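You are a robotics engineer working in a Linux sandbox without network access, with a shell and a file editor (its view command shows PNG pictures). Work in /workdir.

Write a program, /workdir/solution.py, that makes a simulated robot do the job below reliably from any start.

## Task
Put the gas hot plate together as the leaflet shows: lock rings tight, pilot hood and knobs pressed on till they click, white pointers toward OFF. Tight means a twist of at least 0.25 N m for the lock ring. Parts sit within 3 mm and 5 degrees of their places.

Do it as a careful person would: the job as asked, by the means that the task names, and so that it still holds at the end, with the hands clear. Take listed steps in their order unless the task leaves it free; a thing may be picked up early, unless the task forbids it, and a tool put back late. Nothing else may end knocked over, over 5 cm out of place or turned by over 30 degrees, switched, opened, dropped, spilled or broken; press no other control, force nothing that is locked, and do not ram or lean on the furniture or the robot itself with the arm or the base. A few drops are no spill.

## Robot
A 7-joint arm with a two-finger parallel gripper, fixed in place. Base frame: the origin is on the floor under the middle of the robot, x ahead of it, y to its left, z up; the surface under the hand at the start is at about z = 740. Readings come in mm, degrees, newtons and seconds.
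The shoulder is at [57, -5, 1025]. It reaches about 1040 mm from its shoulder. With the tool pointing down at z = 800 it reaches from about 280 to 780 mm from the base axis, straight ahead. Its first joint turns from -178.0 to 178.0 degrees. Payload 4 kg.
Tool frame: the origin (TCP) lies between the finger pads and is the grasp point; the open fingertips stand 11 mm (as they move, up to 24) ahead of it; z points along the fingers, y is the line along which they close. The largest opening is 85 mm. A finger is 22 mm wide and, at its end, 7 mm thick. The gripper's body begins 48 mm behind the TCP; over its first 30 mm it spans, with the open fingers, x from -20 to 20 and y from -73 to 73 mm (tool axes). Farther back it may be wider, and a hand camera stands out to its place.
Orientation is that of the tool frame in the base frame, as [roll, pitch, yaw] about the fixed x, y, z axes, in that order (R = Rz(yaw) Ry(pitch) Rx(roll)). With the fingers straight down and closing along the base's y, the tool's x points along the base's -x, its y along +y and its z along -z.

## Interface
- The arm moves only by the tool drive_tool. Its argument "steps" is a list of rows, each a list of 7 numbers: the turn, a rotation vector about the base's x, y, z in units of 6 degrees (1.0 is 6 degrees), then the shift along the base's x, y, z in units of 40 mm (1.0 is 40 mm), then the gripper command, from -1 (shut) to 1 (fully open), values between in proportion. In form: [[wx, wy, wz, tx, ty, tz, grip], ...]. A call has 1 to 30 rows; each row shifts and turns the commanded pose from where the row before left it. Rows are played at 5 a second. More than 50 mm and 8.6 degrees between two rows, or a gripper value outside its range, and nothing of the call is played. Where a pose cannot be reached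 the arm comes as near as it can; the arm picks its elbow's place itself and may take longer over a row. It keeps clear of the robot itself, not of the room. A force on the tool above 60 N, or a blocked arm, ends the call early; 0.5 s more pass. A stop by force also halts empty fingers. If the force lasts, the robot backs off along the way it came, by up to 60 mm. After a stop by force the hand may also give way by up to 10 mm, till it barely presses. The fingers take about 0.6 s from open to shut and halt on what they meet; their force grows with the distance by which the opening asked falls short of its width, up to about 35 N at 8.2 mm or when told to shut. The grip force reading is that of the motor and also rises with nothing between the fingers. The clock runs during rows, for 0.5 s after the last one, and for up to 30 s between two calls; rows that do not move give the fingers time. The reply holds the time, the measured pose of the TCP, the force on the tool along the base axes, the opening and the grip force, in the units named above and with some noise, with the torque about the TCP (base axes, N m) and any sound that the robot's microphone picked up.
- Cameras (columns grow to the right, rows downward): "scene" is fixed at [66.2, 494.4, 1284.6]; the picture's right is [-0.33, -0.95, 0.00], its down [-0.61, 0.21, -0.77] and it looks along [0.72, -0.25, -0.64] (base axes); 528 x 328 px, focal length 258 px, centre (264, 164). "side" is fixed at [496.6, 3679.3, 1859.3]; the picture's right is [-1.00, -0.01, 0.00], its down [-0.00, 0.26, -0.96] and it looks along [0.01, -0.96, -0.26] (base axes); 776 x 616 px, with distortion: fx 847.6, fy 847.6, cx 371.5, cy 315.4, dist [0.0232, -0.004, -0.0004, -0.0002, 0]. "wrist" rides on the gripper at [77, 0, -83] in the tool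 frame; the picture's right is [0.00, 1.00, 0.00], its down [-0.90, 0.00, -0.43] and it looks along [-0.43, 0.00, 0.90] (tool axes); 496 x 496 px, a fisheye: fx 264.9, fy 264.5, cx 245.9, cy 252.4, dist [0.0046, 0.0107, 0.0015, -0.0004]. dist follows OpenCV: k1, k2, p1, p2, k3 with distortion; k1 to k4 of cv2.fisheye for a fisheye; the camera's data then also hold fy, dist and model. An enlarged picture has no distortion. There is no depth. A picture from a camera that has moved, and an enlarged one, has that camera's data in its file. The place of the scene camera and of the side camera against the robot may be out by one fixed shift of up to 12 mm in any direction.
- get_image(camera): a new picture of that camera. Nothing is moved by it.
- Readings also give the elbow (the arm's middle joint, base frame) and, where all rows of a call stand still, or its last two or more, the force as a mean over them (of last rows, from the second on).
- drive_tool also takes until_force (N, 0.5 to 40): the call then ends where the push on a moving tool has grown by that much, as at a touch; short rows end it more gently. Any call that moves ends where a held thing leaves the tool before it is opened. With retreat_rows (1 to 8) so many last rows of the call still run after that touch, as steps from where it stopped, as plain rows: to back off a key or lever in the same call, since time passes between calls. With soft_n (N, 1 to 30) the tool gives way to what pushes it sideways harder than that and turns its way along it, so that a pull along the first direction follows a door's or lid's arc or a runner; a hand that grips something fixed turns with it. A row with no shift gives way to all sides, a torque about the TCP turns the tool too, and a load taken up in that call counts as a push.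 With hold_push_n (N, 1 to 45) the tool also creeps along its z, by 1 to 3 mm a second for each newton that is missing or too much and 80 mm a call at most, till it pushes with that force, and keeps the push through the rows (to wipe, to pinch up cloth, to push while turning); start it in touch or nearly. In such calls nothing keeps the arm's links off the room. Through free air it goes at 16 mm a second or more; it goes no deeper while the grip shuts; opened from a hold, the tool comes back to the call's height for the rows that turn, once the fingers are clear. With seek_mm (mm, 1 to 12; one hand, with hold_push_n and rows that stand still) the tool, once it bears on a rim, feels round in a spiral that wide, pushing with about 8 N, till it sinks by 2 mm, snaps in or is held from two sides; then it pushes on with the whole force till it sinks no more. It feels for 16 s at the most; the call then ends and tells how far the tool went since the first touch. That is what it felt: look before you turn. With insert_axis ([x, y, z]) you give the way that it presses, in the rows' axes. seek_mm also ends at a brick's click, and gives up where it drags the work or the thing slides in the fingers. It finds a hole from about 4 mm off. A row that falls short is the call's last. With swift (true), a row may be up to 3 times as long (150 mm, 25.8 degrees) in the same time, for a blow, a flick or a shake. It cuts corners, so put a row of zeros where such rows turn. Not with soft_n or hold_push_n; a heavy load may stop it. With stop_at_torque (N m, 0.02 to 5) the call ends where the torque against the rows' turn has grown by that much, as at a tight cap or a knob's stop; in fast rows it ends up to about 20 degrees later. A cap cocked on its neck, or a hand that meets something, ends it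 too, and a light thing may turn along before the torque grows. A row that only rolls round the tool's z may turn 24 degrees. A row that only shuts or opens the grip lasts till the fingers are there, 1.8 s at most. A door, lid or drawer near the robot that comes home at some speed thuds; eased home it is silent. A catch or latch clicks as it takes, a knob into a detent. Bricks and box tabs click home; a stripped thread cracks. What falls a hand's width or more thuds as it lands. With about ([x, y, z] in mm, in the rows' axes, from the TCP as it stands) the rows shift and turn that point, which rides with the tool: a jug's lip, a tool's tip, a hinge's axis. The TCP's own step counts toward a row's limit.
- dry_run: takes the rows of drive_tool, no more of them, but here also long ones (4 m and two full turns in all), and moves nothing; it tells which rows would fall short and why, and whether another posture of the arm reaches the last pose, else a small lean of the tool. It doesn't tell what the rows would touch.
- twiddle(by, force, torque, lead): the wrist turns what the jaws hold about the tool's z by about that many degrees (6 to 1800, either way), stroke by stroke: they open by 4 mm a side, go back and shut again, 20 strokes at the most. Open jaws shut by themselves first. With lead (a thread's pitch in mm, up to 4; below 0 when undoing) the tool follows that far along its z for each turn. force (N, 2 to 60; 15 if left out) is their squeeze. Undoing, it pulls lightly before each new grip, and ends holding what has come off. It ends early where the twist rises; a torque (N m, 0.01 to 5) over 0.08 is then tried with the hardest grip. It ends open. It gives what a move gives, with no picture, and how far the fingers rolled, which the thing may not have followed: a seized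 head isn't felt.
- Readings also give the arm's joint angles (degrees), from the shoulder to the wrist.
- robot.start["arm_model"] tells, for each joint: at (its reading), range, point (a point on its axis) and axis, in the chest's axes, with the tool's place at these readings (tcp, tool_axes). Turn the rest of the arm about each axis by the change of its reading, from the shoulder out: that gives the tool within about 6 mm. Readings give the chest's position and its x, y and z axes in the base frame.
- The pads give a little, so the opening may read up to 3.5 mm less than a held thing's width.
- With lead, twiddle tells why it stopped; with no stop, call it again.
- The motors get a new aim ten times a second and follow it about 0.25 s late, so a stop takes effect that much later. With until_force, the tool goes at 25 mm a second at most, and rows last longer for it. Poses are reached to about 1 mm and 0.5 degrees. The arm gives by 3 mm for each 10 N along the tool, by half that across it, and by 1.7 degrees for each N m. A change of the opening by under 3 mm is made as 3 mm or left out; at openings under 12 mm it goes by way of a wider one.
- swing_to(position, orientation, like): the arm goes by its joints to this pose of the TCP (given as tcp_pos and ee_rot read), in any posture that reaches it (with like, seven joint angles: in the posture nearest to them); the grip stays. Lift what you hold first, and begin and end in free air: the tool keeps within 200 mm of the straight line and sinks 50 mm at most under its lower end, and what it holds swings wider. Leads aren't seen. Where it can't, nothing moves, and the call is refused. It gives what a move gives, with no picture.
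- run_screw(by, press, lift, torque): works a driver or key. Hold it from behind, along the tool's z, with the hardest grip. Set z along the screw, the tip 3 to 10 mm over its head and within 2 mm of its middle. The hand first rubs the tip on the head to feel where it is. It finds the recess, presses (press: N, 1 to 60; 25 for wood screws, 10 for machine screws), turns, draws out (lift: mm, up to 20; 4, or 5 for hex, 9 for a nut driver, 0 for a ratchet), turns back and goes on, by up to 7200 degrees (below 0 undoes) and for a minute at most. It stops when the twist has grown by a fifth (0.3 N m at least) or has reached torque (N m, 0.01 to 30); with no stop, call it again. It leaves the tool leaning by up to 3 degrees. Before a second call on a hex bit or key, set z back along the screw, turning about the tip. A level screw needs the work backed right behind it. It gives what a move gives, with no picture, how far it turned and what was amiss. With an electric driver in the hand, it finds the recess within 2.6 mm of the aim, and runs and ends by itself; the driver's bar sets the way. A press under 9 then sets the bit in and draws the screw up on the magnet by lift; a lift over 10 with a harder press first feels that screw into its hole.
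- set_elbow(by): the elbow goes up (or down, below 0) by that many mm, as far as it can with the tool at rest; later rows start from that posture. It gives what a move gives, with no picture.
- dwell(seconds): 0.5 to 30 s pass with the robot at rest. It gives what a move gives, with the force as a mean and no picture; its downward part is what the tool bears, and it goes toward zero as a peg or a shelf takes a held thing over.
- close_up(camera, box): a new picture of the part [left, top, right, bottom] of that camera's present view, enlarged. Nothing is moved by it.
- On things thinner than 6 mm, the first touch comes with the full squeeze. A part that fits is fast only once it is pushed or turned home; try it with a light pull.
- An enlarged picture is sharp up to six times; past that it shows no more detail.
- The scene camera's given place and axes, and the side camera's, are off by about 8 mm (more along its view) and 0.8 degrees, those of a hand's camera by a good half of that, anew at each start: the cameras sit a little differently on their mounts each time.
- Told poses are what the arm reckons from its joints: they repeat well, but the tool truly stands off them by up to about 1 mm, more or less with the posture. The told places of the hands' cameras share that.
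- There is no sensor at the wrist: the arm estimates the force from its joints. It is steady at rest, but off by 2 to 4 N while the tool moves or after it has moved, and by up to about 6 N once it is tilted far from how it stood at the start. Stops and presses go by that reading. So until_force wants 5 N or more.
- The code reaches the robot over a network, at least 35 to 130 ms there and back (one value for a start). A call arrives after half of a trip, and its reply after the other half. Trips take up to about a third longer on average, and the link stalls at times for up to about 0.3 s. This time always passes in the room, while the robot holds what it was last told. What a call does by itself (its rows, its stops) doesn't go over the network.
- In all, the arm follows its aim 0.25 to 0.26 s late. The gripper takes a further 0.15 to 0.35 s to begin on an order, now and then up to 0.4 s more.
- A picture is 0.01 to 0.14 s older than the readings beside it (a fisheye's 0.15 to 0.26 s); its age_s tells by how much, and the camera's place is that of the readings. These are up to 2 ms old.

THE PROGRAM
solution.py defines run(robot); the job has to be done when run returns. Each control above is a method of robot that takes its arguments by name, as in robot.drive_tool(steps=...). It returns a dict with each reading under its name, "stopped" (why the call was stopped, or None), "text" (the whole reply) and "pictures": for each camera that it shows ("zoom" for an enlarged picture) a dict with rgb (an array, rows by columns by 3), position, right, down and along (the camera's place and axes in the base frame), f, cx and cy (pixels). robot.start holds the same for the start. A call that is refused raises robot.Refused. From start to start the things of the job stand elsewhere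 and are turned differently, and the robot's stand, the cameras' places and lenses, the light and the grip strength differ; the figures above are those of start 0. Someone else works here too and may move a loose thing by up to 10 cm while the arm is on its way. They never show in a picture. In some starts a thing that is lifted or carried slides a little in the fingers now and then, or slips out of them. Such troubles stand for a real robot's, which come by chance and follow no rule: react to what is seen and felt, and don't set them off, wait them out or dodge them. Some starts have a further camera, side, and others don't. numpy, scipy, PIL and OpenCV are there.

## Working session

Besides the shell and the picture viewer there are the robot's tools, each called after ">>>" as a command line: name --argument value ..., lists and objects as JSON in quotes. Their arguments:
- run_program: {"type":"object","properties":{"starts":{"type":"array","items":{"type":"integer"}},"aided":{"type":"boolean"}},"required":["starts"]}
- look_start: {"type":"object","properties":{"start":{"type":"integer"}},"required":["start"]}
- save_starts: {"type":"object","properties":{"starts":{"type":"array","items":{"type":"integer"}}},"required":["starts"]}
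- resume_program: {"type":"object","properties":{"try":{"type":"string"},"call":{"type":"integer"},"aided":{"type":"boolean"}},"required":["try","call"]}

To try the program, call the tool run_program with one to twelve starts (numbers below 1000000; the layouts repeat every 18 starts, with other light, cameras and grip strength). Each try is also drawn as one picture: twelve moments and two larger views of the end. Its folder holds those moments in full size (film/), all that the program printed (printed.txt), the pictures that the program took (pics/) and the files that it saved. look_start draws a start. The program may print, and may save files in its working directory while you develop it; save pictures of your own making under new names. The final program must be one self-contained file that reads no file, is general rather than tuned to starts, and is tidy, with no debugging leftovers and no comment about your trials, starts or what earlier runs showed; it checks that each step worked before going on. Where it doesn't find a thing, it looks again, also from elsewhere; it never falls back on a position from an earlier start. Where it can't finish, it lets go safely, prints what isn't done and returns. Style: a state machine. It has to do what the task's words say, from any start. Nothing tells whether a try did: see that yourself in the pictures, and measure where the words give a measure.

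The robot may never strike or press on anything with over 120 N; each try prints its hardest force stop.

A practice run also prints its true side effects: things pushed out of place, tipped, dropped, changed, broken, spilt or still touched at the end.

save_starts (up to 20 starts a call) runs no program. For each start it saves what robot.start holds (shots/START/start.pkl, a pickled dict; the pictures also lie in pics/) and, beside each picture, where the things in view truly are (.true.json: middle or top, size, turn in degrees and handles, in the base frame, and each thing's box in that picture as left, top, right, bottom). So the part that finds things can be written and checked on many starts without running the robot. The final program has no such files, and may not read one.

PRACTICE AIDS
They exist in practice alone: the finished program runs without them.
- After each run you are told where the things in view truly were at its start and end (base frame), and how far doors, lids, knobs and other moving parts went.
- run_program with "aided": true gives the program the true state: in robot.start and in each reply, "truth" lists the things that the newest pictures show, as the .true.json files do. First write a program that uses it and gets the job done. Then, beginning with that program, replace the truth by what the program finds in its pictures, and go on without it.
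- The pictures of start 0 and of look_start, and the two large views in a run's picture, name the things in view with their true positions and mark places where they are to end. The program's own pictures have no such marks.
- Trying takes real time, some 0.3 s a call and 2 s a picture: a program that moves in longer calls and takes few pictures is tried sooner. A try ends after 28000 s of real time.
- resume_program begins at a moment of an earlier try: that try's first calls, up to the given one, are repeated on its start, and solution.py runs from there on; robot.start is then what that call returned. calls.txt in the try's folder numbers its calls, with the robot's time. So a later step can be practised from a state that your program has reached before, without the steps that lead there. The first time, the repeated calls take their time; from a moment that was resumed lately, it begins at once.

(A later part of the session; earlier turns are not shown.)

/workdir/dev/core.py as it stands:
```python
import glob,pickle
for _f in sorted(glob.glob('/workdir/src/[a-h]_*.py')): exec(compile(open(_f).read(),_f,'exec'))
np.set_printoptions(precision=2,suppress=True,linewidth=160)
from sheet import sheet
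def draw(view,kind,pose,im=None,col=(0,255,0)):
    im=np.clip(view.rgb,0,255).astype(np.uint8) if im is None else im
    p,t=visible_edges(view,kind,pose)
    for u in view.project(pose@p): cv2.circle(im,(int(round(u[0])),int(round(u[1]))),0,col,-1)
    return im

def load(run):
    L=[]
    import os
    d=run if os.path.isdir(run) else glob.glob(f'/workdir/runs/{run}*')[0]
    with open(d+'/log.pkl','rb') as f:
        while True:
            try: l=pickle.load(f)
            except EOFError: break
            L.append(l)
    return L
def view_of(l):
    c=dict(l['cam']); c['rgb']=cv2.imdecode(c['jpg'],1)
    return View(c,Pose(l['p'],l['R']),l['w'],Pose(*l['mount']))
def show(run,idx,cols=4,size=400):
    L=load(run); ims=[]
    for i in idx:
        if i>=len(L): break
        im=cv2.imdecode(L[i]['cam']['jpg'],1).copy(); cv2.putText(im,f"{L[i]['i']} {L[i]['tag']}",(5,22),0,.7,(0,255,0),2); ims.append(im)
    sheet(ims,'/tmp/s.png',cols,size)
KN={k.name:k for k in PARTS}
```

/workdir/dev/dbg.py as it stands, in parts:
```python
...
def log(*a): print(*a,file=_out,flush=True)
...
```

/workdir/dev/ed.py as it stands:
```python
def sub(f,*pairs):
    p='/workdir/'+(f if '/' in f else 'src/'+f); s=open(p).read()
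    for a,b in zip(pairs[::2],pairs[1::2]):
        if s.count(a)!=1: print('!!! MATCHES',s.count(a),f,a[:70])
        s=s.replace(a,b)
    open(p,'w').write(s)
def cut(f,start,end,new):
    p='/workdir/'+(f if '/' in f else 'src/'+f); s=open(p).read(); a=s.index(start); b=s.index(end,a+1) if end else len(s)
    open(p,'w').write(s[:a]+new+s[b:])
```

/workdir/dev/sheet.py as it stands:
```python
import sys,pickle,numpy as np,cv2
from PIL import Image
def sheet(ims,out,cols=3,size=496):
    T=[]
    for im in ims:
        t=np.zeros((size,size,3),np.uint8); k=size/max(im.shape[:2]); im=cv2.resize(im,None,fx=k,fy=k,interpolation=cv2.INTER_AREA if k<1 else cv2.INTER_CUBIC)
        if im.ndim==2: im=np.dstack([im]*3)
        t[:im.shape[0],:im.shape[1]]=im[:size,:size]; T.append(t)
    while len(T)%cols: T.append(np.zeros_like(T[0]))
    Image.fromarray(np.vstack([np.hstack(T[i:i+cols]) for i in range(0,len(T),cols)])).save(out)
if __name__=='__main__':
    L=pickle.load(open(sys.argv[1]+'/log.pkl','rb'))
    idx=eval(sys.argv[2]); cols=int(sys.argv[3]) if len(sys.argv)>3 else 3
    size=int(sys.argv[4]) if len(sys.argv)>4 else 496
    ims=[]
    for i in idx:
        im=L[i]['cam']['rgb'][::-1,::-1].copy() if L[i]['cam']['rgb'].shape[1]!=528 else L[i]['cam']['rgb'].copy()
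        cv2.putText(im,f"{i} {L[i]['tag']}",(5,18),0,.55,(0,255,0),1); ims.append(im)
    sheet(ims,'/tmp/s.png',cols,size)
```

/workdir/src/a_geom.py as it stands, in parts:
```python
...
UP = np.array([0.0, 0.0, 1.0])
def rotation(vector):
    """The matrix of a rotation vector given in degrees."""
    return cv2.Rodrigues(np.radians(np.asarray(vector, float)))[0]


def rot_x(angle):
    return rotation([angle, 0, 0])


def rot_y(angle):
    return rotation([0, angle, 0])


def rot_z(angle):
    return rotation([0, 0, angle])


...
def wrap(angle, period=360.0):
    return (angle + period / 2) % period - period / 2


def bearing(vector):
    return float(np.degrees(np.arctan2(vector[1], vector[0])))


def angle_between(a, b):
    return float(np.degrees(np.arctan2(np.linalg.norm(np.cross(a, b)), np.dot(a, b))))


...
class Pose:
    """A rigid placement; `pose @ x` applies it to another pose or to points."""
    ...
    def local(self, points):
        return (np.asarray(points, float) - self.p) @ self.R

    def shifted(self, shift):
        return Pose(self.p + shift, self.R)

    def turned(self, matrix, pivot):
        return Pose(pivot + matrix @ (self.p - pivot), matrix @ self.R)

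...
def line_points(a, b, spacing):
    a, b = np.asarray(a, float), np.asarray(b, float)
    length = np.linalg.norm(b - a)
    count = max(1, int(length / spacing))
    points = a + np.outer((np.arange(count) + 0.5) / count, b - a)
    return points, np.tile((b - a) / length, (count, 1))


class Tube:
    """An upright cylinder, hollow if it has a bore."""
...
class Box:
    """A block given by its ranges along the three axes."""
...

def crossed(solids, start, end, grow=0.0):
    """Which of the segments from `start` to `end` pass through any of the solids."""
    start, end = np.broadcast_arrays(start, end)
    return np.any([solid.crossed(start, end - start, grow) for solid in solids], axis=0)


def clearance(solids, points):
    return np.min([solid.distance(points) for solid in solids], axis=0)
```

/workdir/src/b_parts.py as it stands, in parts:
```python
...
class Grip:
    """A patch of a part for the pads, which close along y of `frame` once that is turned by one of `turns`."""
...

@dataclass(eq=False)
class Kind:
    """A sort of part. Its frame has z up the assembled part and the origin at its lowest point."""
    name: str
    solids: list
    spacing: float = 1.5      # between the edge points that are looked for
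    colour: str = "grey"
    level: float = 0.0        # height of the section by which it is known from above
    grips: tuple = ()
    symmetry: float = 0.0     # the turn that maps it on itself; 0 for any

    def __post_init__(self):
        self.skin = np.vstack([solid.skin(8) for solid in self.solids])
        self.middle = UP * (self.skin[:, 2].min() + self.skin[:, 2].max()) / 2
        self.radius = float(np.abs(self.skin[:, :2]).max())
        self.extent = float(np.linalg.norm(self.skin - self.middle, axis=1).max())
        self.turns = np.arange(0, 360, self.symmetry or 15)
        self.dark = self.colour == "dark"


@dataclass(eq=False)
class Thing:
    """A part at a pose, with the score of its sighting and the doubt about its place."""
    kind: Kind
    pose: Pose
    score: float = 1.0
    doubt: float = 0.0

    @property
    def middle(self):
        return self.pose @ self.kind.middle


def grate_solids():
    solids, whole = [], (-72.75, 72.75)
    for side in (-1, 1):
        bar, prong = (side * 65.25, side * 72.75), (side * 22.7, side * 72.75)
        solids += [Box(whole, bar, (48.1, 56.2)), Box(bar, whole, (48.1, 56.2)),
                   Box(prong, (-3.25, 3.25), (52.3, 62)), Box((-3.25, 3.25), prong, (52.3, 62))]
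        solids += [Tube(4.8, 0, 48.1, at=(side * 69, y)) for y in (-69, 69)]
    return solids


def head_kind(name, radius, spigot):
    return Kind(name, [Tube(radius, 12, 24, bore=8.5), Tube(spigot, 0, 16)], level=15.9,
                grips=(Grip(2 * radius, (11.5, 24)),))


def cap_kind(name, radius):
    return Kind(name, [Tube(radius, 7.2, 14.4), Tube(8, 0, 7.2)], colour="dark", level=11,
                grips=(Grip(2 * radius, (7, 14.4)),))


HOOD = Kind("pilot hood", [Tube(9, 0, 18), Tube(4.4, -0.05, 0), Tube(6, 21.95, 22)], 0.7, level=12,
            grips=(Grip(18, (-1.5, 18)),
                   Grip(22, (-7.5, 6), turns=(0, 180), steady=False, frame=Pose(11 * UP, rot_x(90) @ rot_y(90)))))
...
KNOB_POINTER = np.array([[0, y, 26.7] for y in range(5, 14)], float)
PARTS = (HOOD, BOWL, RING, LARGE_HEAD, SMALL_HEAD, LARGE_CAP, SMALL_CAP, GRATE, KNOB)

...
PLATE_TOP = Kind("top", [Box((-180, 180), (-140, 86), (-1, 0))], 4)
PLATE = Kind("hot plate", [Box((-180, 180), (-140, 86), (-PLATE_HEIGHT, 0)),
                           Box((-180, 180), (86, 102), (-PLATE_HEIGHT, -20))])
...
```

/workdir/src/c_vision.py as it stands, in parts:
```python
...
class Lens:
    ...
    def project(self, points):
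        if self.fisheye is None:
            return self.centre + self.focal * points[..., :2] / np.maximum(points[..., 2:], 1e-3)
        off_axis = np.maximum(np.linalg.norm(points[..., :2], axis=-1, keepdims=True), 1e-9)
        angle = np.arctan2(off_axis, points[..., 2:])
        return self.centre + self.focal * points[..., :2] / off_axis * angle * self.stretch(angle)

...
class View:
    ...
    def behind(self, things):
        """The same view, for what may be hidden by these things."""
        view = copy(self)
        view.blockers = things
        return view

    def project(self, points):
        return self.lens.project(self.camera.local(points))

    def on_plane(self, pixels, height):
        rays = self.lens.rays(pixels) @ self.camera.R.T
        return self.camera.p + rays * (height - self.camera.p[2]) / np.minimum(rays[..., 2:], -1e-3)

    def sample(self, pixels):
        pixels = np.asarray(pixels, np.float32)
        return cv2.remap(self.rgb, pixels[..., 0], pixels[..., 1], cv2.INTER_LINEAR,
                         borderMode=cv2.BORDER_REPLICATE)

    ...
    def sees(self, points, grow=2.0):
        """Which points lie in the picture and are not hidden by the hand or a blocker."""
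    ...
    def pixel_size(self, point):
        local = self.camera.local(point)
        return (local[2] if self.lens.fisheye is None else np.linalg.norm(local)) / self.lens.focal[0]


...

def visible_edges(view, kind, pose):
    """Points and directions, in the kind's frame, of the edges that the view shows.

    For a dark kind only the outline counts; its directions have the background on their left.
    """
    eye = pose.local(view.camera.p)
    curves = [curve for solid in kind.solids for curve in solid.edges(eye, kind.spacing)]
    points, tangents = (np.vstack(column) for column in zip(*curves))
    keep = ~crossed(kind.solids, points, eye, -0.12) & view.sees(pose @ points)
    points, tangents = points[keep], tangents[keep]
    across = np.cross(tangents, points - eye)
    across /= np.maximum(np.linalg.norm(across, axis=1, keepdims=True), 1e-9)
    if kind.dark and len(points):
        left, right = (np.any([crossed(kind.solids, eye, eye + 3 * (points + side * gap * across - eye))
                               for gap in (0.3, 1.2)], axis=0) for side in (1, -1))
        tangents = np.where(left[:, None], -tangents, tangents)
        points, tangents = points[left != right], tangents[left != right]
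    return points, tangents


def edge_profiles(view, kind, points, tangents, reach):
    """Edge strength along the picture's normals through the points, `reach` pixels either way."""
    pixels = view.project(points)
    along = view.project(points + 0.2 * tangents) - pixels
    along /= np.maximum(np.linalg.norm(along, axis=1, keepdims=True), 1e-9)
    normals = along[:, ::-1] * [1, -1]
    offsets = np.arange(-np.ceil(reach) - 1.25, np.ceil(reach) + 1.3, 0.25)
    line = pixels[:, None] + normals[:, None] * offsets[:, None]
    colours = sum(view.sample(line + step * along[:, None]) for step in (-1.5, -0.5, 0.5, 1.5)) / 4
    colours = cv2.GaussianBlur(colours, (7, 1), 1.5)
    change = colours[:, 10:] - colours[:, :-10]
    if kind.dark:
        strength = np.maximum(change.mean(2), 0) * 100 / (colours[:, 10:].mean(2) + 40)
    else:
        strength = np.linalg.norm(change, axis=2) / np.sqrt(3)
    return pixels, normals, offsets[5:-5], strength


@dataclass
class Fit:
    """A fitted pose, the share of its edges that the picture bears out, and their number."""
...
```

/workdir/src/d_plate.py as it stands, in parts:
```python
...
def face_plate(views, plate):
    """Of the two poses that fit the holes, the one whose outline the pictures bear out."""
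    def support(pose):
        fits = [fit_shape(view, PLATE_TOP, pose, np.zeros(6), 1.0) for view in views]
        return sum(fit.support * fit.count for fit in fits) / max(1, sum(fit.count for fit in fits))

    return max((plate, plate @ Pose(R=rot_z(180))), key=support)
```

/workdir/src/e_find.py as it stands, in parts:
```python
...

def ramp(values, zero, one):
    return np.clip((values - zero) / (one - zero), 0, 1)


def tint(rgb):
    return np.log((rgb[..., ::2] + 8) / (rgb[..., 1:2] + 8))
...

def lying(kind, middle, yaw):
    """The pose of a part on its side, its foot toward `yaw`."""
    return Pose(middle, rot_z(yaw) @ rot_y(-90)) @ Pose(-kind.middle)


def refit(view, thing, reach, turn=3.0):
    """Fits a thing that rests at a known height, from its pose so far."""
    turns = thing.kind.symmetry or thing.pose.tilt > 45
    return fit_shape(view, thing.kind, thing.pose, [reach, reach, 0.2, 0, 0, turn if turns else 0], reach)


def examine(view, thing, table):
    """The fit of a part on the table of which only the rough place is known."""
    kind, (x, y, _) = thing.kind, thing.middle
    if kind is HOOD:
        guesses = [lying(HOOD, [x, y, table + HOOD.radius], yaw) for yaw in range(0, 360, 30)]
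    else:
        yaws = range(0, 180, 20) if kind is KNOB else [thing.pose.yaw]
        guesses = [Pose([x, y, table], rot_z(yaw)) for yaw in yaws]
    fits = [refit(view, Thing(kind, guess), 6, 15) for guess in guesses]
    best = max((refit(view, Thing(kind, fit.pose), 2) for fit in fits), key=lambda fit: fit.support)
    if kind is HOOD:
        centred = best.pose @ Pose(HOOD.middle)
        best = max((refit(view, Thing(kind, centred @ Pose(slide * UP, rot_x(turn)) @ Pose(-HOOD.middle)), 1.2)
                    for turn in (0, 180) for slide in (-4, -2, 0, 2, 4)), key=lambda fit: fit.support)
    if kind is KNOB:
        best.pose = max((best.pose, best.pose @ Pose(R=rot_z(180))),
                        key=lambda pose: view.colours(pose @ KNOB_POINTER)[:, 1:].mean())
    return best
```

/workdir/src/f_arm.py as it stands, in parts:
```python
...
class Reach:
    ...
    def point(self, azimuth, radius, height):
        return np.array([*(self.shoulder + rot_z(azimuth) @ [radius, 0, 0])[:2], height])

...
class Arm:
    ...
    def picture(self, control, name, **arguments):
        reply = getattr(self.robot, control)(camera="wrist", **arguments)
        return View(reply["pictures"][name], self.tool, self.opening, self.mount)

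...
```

View /tmp/s.png

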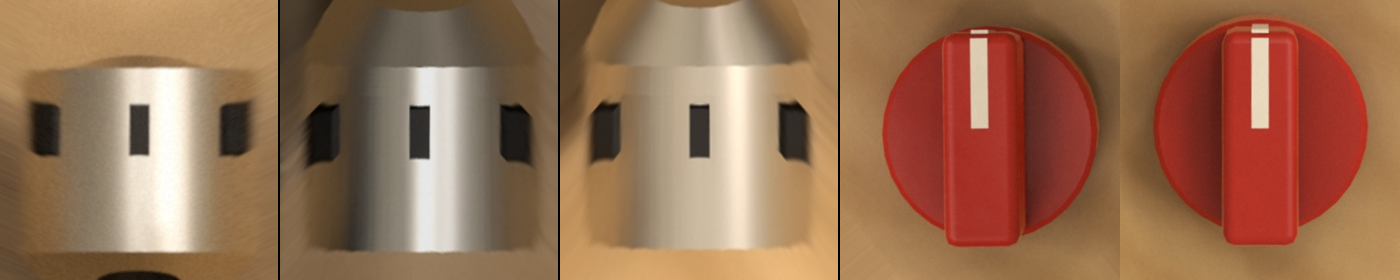

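```bash
cd /workdir; cp -r src dev/src_v1; python3 - <<'E'
import sys; sys.path.insert(0,'dev')
from ed import *
sub('a_geom.py','''def crossed(solids, start, end, grow=0.0):''','''class Mark:
    """A rectangle painted on a part, about the origin of its own frame."""

    def __init__(self, frame, wide, long):
        self.corners = frame @ (np.array([[1, 1, 0], [-1, 1, 0], [-1, -1, 0], [1, -1, 0]]) * [wide, long, 0] / 2)

    def edges(self, eye, spacing):
        return [line_points(a, b, spacing / 2) for a, b in zip(self.corners, np.roll(self.corners, 1, 0))]


def crossed(solids, start, end, grow=0.0):''')
cut('b_parts.py','@dataclass(eq=False)\nclass Kind','def grate_solids','''@dataclass(eq=False)
class Kind:
    """A sort of part. Its frame has z up the assembled part and the origin at its lowest point."""
    name: str
    solids: list
    spacing: float = 1.5      # between the edge points that are looked for
    colour: str = "grey"
    level: float = 0.0        # height of the section by which it is known from above
    grips: tuple = ()
    symmetry: float = 0.0     # the turn that maps it on itself; 0 for any
    marks: tuple = ()
    tilts: tuple = tuple(range(0, 181, 15))   # at which it may come to lie; at the first it is laid out

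    def __post_init__(self):
        self.skin = np.vstack([solid.skin(8) for solid in self.solids])
        self.top = float(self.skin[:, 2].max())
        self.middle = UP * self.top / 2
        self.radius = float(np.abs(self.skin[:, :2]).max())
        self.extent = float(np.linalg.norm(self.skin - self.middle, axis=1).max())
        self.large = self.radius > 50


@dataclass(eq=False)
class Thing:
    """A part at a pose, with the score of its sighting and the doubt about its place."""
    kind: Kind
    pose: Pose
    score: float = 1.0
    doubt: float = 0.0
    tumbled: bool = False     # whether it may lie otherwise than it was laid out

    @property
    def middle(self):
        return self.pose @ self.kind.middle

    @property
    def skin(self):
        return self.pose @ self.kind.skin


''')
cut('b_parts.py','HOOD = Kind','PARTS = (','''HOOD = Kind("pilot hood", [Tube(9, 0, 19), Tube(4.4, -0.05, 0), Tube(6, 21.95, 22)], 0.7, "grey", 12,
            (Grip(18, (-1.5, 18)),
             Grip(22, (-7.5, 6), turns=(0, 180), steady=False, frame=Pose(11 * UP, rot_x(90) @ rot_y(90)))), 60,
            tuple(Mark(Pose(R=rot_z(turn)) @ Pose([0, 9.3, 12.5], rot_x(90)), 2, 5) for turn in range(0, 360, 60)),
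            (90, 0, 180))
BOWL = Kind("drip bowl", [Tube(60.9, 0, 17, bore=58.2), Tube(60.9, 0, 3, bore=17.6)], 2.5, "dark", 2.9,
            tuple(Grip(2.7, (5, 17), y=side * 59.5) for side in (-1, 1)))
RING = Kind("lock ring", [Tube(24, 0, 12, bore=17.3)], 1.5, "brass", 8, (Grip(48, (2, 12)),),
            tilts=tuple(range(0, 91, 15)))
LARGE_HEAD, SMALL_HEAD = head_kind("large burner head", 28, 12), head_kind("small burner head", 21, 8.5)
LARGE_CAP, SMALL_CAP = cap_kind("large burner cap", 29), cap_kind("small burner cap", 22)
GRATE = Kind("pan grate", grate_solids(), 2.5, "dark", 54,
             tuple(Grip(6.5, (52.5, 62), (side * 24, side * 44), turns=(0, 90, 180, 270)) for side in (-1, 1)), 90,
             tilts=(0, 10, 20, 30, 40))
KNOB = Kind("gas knob", [Tube(18, 0, 13.6), Tube(3.2, -0.05, 0), Box((-5.7, 5.7), (-16.3, 16.3), (13, 26.7))],
            1.0, "red", 13,
            (*(Grip(11.5, (14.6, 26.7), (-10, 10), turns=(turn,)) for turn in (90, 270)),
             Grip(36, (2, 13.6), steady=False)), 360,
            (Mark(Pose([0, 9, 26.8]), 2.8, 14),), (0, 20, 90, 131, 180))
''')
cut('c_vision.py','def visible_edges',None,'''def visible_edges(view, kind, pose):
    """Points and directions, in the kind's frame, of the edges that the view shows.

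    For a dark kind only the outline counts; its directions have the background on their left.
    """
    eye = pose.local(view.camera.p)
    curves = [curve for shape in (*kind.solids, *kind.marks) for curve in shape.edges(eye, kind.spacing)]
    points, tangents = (np.vstack(column) for column in zip(*curves))
    keep = ~crossed(kind.solids, points, eye, -0.12)
    points, tangents = points[keep], tangents[keep]
    if kind.colour == "dark":
        across = np.cross(tangents, points - eye)
        across /= np.maximum(np.linalg.norm(across, axis=1, keepdims=True), 1e-9)
        left, right = (np.any([crossed(kind.solids, eye, eye + 3 * (points + side * gap * across - eye))
                               for gap in (0.3, 1.2)], axis=0) for side in (1, -1))
        tangents = np.where(left[:, None], -tangents, tangents)
        points, tangents = points[left != right], tangents[left != right]
    keep = view.sees(pose @ points)
    return points[keep], tangents[keep]


def edge_pixels(view, pose, points, tangents):
    """Where edge points show, and the edges' directions in the picture."""
    pixels = view.project(pose @ points)
    along = view.project(pose @ (points + 0.2 * tangents)) - pixels
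    return pixels, along / np.maximum(np.linalg.norm(along, axis=1, keepdims=True), 1e-9)


class EdgeMatch:
    """The picture's edges that lie next to those of a shape, `reach` away at most."""

    def __init__(self, view, kind, pose, reach):
        self.view, self.size = view, view.pixel_size(pose @ kind.middle)
        self.points, tangents = visible_edges(view, kind, pose)
        pixels, along = edge_pixels(view, pose, self.points, tangents)
        self.normals = along[:, ::-1] * [1, -1]
        window = reach / self.size
        offsets = np.arange(-np.ceil(window) - 1.25, np.ceil(window) + 1.3, 0.25)
        lines = pixels[:, None] + self.normals[:, None] * offsets[:, None]
        strength = self.profiles(kind, lines, along) if len(lines) else np.zeros((0, len(offsets) - 10))
        peaks = np.zeros_like(strength)
        peaks[:, 1:-1] = strength[:, 1:-1] * (strength[:, 1:-1] >= np.maximum(strength[:, :-2], strength[:, 2:]))
        best = np.argmax(np.sqrt(peaks) * np.exp(-0.5 * (offsets[5:-5] / window) ** 2), axis=1)
        self.strength = peaks[np.arange(len(best)), best]
        self.targets = lines[np.arange(len(best)), best + 5]

    def profiles(self, kind, lines, along):
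        """How much more the colour changes down each of the lines than across it."""
        strands = [cv2.GaussianBlur(self.view.sample(lines + step * along[:, None]), (7, 1), 1.5)
                   for step in (-1.5, -0.5, 0.5, 1.5)]
        colours = sum(strands) / 4
        change, slant = colours[:, 10:] - colours[:, :-10], (strands[3] - strands[0])[:, 5:-5]
        if kind.colour == "dark":
            return np.maximum(change.mean(2) - np.abs(slant.mean(2)) / 2, 0) * 100 / (colours[:, 10:].mean(2) + 40)
        return np.maximum(np.linalg.norm(change, axis=2) - np.linalg.norm(slant, axis=2) / 2, 0) / np.sqrt(3)

    def misses(self, pose):
        return ((self.view.project(pose @ self.points) - self.targets) * self.normals).sum(1) * self.size


@dataclass
class Fit:
    """A fitted pose, and the share of its edges that the pictures bear out."""
    pose: Pose
    support: float


def fit_shape(views, kind, guess, spread, reach, axes=np.eye(3), pivot=None):
    """Moves a shape from a guess until its edges lie on those of the pictures.

    `spread` is how far it may plausibly shift along and turn about `axes` (six numbers), and
    `reach` how far from the guess its edges are looked for at first.
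    """
    pivot = guess @ kind.middle if pivot is None else pivot
    spread = np.maximum(np.asarray(spread, float), 1e-4)

    def moved(values):
        return guess.turned(rotation(axes @ values[3:]), pivot).shifted(axes @ values[:3])

    def misses(values):
        pose = moved(values)
        return np.concatenate([match.misses(pose) for match in matches])

    x, fine = np.zeros(6), max(0.5, *(2 * view.pixel_size(pivot) for view in views))
    for window in np.geomspace(max(reach, fine), fine, 6):
        matches = [EdgeMatch(view, kind, moved(x), window) for view in views]
        strength = np.concatenate([match.strength for match in matches])
        if len(strength) < 10:
            return Fit(guess, 0.0)
        start = misses(x)
        slope = np.column_stack([(misses(x + 0.01 * e) - start) / 0.01 for e in np.eye(6)])
        for _ in range(4):
            miss = misses(x)
            weight = ramp(strength, 3, 18) / (1 + (miss / (0.3 * window)) ** 2) ** 2 / window ** 2
            x -= np.linalg.solve(slope.T @ (slope * weight[:, None]) + np.diag(spread ** -2),
                                 slope.T @ (miss * weight) + x / spread ** 2)
    return Fit(moved(x), float(np.mean((np.abs(misses(x)) < 0.6 * fine) * ramp(strength, 3, 9))))


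class EdgeMap:
    """A picture's edges, sorted by direction and widened, to try many poses of a kind quickly."""

    def __init__(self, view, kind, point, reach):
        self.view, self.kind = view, kind
        self.scale = min(1.0, 50 * view.pixel_size(point) / kind.extent)
        image = cv2.resize(view.rgb, None, fx=self.scale, fy=self.scale, interpolation=cv2.INTER_AREA)
        image = cv2.GaussianBlur(image, (0, 0), 0.6)
        right, down = (cv2.Sobel(image, -1, *order) / 6 for order in ((1, 0), (0, 1)))
        self.border = 2 * int(reach / view.pixel_size(point) * self.scale / 2 + 1)
        layers = []
        for angle in np.radians(range(0, 180, 15)):
            along, across = (np.linalg.norm(right * np.cos(a) + down * np.sin(a), axis=2)
                             for a in (angle, angle + np.pi / 2))
            sure = ramp(across - 2 * along, 2, 14).astype(np.float32)
            wide = np.max([share * cv2.dilate(sure, np.ones((size, size)))
                           for size, share in ((3, 1), (5, 0.7), (9, 0.4))], axis=0)
            layers.append(np.pad(wide, self.border))
        self.layers = np.array(layers)
        self.shifts = np.array(list(product(range(-self.border, self.border + 1, 2), repeat=2)))

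    def place(self, pose):
        """The pose, shifted on its level to where it meets most edges, with the share that it meets."""
        points, tangents = visible_edges(self.view, self.kind, pose)
        if len(points) < 10:
            return Fit(pose, 0.0)
        every = 1 + len(points) // 160
        pixels, along = edge_pixels(self.view, pose, points[::every], tangents[::every])
        directions = np.round(np.degrees(np.arctan2(along[:, 1], along[:, 0])) / 15).astype(int) % 12
        columns, rows = ((pixels + 0.5) * self.scale).astype(int).T + self.border
        cells = np.ravel_multi_index((directions, rows, columns), self.layers.shape)
        scores = self.layers.take(cells[:, None] + self.shifts @ [1, self.layers.shape[2]], mode="clip").mean(0)
        middle = pose @ self.kind.middle
        pixel = self.view.project(middle) + self.shifts[scores.argmax()] / self.scale
        return Fit(pose.shifted(self.view.on_plane(pixel, middle[2]) - middle), float(scores.max()))


''')
sub('e_find.py','''def ramp(values, zero, one):
    return np.clip((values - zero) / (one - zero), 0, 1)


''','')
sub('a_geom.py','def bearing(','''def ramp(values, zero, one):
    return np.clip((values - zero) / (one - zero), 0, 1)


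def bearing(''')
cut('d_plate.py','    def support(pose):',None,'''    return max((plate, plate @ Pose(R=rot_z(180))),
               key=lambda pose: fit_shape(views, PLATE_TOP, pose, np.zeros(6), 1.0).support)


''')
cut('e_find.py','def lying(',None,'''def refit(view, thing, reach, turn=3.0):
    """Fits a thing that rests at a known height and tilt, from its pose so far."""
    kind, pose = thing.kind, thing.pose
    on_side = 20 < pose.tilt < 160
    spread = [reach, reach, 0.2, 3 * turn * (abs(pose.tilt - 90) < 1 and kind.symmetry > 0), 0,
              turn * (on_side or kind.symmetry > 0)]
    return fit_shape([view], kind, pose, spread, reach, rot_z(bearing(pose.R[:, 2])))


def attitudes(kind, tilts):
    """Orientations with these tilts, so near to each other that a fit finds what lies between."""
    rolls = np.arange(0, kind.symmetry or 1, 6 if kind.large else 15)
    return [rot_z(yaw) @ rot_y(tilt) @ rot_z(roll) for tilt in tilts for roll in rolls
            for yaw in np.linspace(0, 360, max(1, round(28 * np.sin(np.radians(tilt)))), endpoint=False)]


def likely_poses(view, thing, tilts, levels, reach):
    """The poses that best meet the picture's edges, of those that rest on a level near the thing."""
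    kind, pixel = thing.kind, view.project(thing.middle)
    edges, tries = EdgeMap(view, kind, thing.middle, reach), []
    for axes, level in product(attitudes(kind, tilts), levels):
        middle = view.on_plane(pixel, level - ((kind.skin - kind.middle) @ axes[2]).min())
        tries.append(edges.place(Pose(middle - axes @ kind.middle, axes)))
    return [fit.pose for fit in sorted(tries, key=lambda fit: -fit.support)]


def examine(view, thing, table):
    """The fit of a part that lies on the table as it was laid out."""
    kind = thing.kind
    fits = [refit(view, Thing(kind, pose), 3, 8) for pose in likely_poses(view, thing, kind.tilts[:1], [table], 12)[:8]]
    return max((refit(view, Thing(kind, fit.pose), 1) for fit in fits), key=lambda fit: fit.support)


def examine_tumbled(views, thing, levels):
    """The fit of a part that may lie in any way, on one of the levels or on other things."""
    kind = thing.kind

    def free_fit(pose, reach):
        return fit_shape(views, kind, pose, [reach, reach, reach, 8, 8, 8], reach)

    def merit(fit):
        height = min((fit.pose @ kind.skin)[:, 2].min() - np.array(levels), key=abs)
        return fit.support - 0.06 * ramp(height, 1.5, 5) - 0.3 * ramp(height, -2, -6)

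    poses = likely_poses(views[0], thing, kind.tilts, levels, kind.extent + 10)[:24]
    poses += [pose.turned(pose.R @ rot_x(180) @ pose.R.T, pose @ (kind.level * UP)) for pose in poses[:6]
              if 180 in kind.tilts]
    fits = sorted((free_fit(pose, 2 + kind.extent / 10) for pose in poses), key=merit)
    return max((free_fit(fit.pose, 2) for fit in fits[-8:]), key=merit)


''')
E
sed -i 's/^def draw(view,kind,pose,im=None,col=(0,255,0)):/def draw(view,kind,pose,im=None,col=(0,255,0),r=0):/; s/,0,col,-1)/,r,col,-1)/' dev/core.py
cat > dev/texam.py <<'E'
import sys,time; sys.path.insert(0,'/workdir/dev')
from core import *
def nearest(l,v,n): return min([t for t in l['truth'] if t['name']==n],key=lambda t:angle_between(t['centre']-v.camera.p,v.camera.R[:,2]),default=None)
if __name__=='__main__':
    res={}
    for d in sorted(glob.glob('/workdir/runs/'+sys.argv[1]+'/log.pkl')):
        d=d[:-8]
        for l in load(d):
            if l['tag'].startswith('locate') and l['cam'].get('model')!='fisheye' and l['st']['part'] and l['truth']:
                n,p,R,s=l['st']['part']; k=KN[n]
                if len(sys.argv)>2 and sys.argv[2] not in n: continue
                v=view_of(l).behind([Thing(PLATE,Pose(*l['st']['plate']))]); t=nearest(l,v,n); th=Thing(k,Pose(p,R))
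                if t is None: continue
                if k is HOOD and t['tilt']==0 and l['i']>40: continue
                t0=time.time(); f=examine(v,th,l['st']['plate'][0][2]-70); dt=time.time()-t0
                e=f.pose@k.middle-t['centre']; y=wrap((bearing(-f.pose.R[:,2]) if k is HOOD else f.pose.yaw)-t['yaw'],360 if k is HOOD else k.symmetry or .01)
                ok=np.linalg.norm(e)<2.2 and abs(y)<4 and f.support>.45
                if ok: res.setdefault(n,[]).append((f.support,dt))
                else: print(d[-11:],l['i'],n,f's{f.support:.2f}',np.round(e,1),round(y),t['tilt'])
    for n,r in res.items(): r=np.array(r); print(n,len(r),'support',r[:,0].min().round(2),np.median(r[:,0]).round(2),'t',r[:,1].mean().round(2))
E
timeout 550 python3 dev/texam.py '01[2-5]*'
```

```text
/012_start1 24 drip bowl s0.25 [ 2.5 -1.   0.6] 0 0
013_start18 22 pilot hood s0.65 [ 1.   0.4 -0.1] -86 88
013_start18 28 pilot hood s0.65 [ 0.5  0.  -0.2] 91 90
013_start18 33 pilot hood s0.66 [ 0.2 -0.3 -0.2] 90 90
013_start18 38 pilot hood s0.28 [-1.8  1.4 -2.2] -105 0
013_start20 22 pilot hood s0.79 [ 0.1  0.6 -0.1] -90 90
013_start20 29 drip bowl s0.23 [1.  2.7 0.7] 0 0
013_start20 36 drip bowl s0.24 [ 3.5 -0.   0.7] 0 0
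013_start22 31 drip bowl s0.24 [ 0.3  3.6 -0. ] 0 0
013_start22 36 drip bowl s0.29 [ 1.9  1.4 -0. ] 0 0
013_start24 26 pilot hood s0.72 [-0.1 -0.6 -0.2] -91 90
013_start27 28 pilot hood s0.83 [ 0.9 -0.4  0.5] -90 90
013_start27 42 drip bowl s0.23 [ 2.  -1.6  1. ] 0 0
013_start31 31 drip bowl s0.23 [2.1 0.5 0.7] 0 0
015_start19 25 drip bowl s0.22 [1.2 3.2 0.9] 0 0
015_start22 33 drip bowl s0.20 [ 0.3  3.7 -0.3] 0 0
015_start31 25 drip bowl s0.23 [1.9 2.7 0.7] 0 0
015_start31 36 drip bowl s0.04 [34.4 26.7  0.7] 0 0
pilot hood 14 support 0.61 0.68 t 1.13
drip bowl 13 support 0.7 0.82 t 0.07
lock ring 22 support 0.87 0.92 t 0.07
large burner head 11 support 0.97 0.99 t 0.05
small burner head 10 support 0.86 0.91 t 0.06
large burner cap 10 support 0.83 0.97 t 0.06
small burner cap 8 support 0.99 1.0 t 0.06
pan grate 28 support 0.67 0.86 t 2.12
gas knob 18 support 0.82 0.87 t 0.77
```

```bash
cd /workdir; python3 - <<'E'
import sys; sys.path.insert(0,'dev')
from ed import *
sub('c_vision.py','((3, 1), (5, 0.7), (9, 0.4))','((1, 1), (3, 0.85), (5, 0.65), (9, 0.4))')
sub('e_find.py','''    fits = [refit(view, Thing(kind, pose), 3, 8) for pose in likely_poses(view, thing, kind.tilts[:1], [table], 12)[:8]]
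''','''    poses = likely_poses(view, thing, kind.tilts[:1], [table], 12)[:8]
    fits = [refit(view, Thing(kind, pose), 2 + kind.extent / 12, 8) for pose in poses]
''')
E
cat > dev/ttumb.py <<'E'
import sys,time; sys.path.insert(0,'/workdir/dev')
from core import *
from texam import nearest
rng=np.random.default_rng(0); ims=[]
for d in sorted(glob.glob('/workdir/runs/015*/log.pkl')):
    d=d[:-8]; L=load(d)
    for l in L:
        if l['tag'].startswith('drop') and l['cam'].get('model')!='fisheye':
            n=l['tag'][5:]; k=KN[n]; body=Thing(PLATE,Pose(*l['st']['plate'])); key=f"{d[-2:]}:{l['i']}"
            v=view_of(l).behind([body]); t=nearest(l,v,n); c=np.array(t['centre'])
            if len(sys.argv)>1 and key not in sys.argv[1:]: continue
            if len(sys.argv)==1 and t['tilt']==0 and t['foot_top_z'][0]==740 and k in(RING,BOWL): continue
            th=Thing(k,Pose(c-k.middle+rng.normal(0,k.extent/5,3)*[1,1,0])); top=body.pose.p[2]
            g=clearance(PLATE.solids,body.pose.local([*c[:2],top-30]))
            levels=[top-70]*int(g>-k.extent)+[top]*int(g<0)
            t0=time.time(); f=examine_tumbled([v],th,levels); dt=time.time()-t0
            e=f.pose@k.middle-c; tl=f.pose.tilt
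            if k is RING and t['tilt']>90: tl=180-tl
            bad=np.linalg.norm(e)>3 or abs(tl-t['tilt'])>5
            print(key,n[-9:],f's{f.support:.2f}',np.round(e,1),round(tl),t['tilt'],f'{dt:.0f}s','BAD'*int(bad),flush=True)
            if bad: ims.append(draw(v,k,f.pose,r=2))
if ims: sheet(ims,'/tmp/s.png',5,300)
E
timeout 200 python3 dev/texam.py '01[2-5]*' bowl & timeout 550 python3 dev/ttumb.py; wait
```

```text
015_start31 36 drip bowl s0.03 [33.4 21.4  0.7] 0 0
drip bowl 23 support 0.7 0.82 t 0.08
19:23 ilot hood s0.76 [-0.8  0.8  0.8] 0 0 3s 
19:31 drip bowl s0.62 [-0.4 13.9 -1.5] 56 62 2s BAD
19:60 drip bowl s0.87 [ -2.   -1.2 -11.1] 172 8 3s BAD
19:76 lock ring s0.74 [-0.5  1.1  0.6] 113 113 1s 
19:84 rner head s0.98 [-1.2  1.2 -0. ] 179 180 2s 
19:92 rner head s0.87 [-0.5 -1.1  0.5] 177 180 2s 
20:23 ilot hood s0.67 [0.9 0.3 1.1] 88 90 3s 
20:31 drip bowl s0.72 [ -0.3   0.3 -13.2] 27 0 3s BAD
20:39 drip bowl s0.80 [ -1.2   0.9 -10.3] 169 11 3s BAD
20:47 lock ring s0.94 [0.1 0.2 0.7] 180 180 2s 
20:63 rner head s0.85 [0.4 0.5 0.4] 35 35 2s 
20:71 rner head s0.86 [0.7 0.  0.6] 5 6 2s 
20:83 urner cap s1.00 [1.9 0.5 6.4] 166 0 2s BAD
22:23 ilot hood s0.72 [ 0.   0.8 -0.4] 93 90 2s 
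22:63 rner head s0.97 [ 0.5  0.4 -0.6] 179 180 2s 
22:71 rner head s0.86 [ 0.7  0.5 -0.4] 177 180 2s 
22:79 urner cap s0.89 [ 0.8 -0.1  0.6] 180 180 2s 
22:87 urner cap s1.00 [0.1 0.4 0.1] 180 180 1s 
22:95 pan grate s0.88 [ 0.8 -0.  -1.6] 1 0 26s 
22:104 pan grate s0.91 [ 0.1  0.8 -1.4] 27 27 16s 
22:112 gas knob s0.83 [ 0.2 -0.2 -1.2] 131 131 8s 
31:23 ilot hood s0.62 [-0.2 -1.2 -0.3] 95 87 3s BAD
31:54 drip bowl s0.73 [ 0.3 -1.4 -1.9] 58 57 2s 
31:70 lock ring s0.76 [-0.3 -0.9  1.1] 180 180 1s 
31:78 rner head s0.97 [ 0.7 -0.6  0.8] 2 0 2s 
31:86 rner head s0.91 [0.  0.2 0.8] 42 42 2s 
31:94 urner cap s1.00 [ 0.1 -0.2 -0.4] 2 0 2s 
31:102 urner cap s0.86 [ 0.4 -0.8  1.9] 175 180 2s BAD
31:110 pan grate s0.78 [ 0.6 -0.8 -0.7] 0 0 16s 
```

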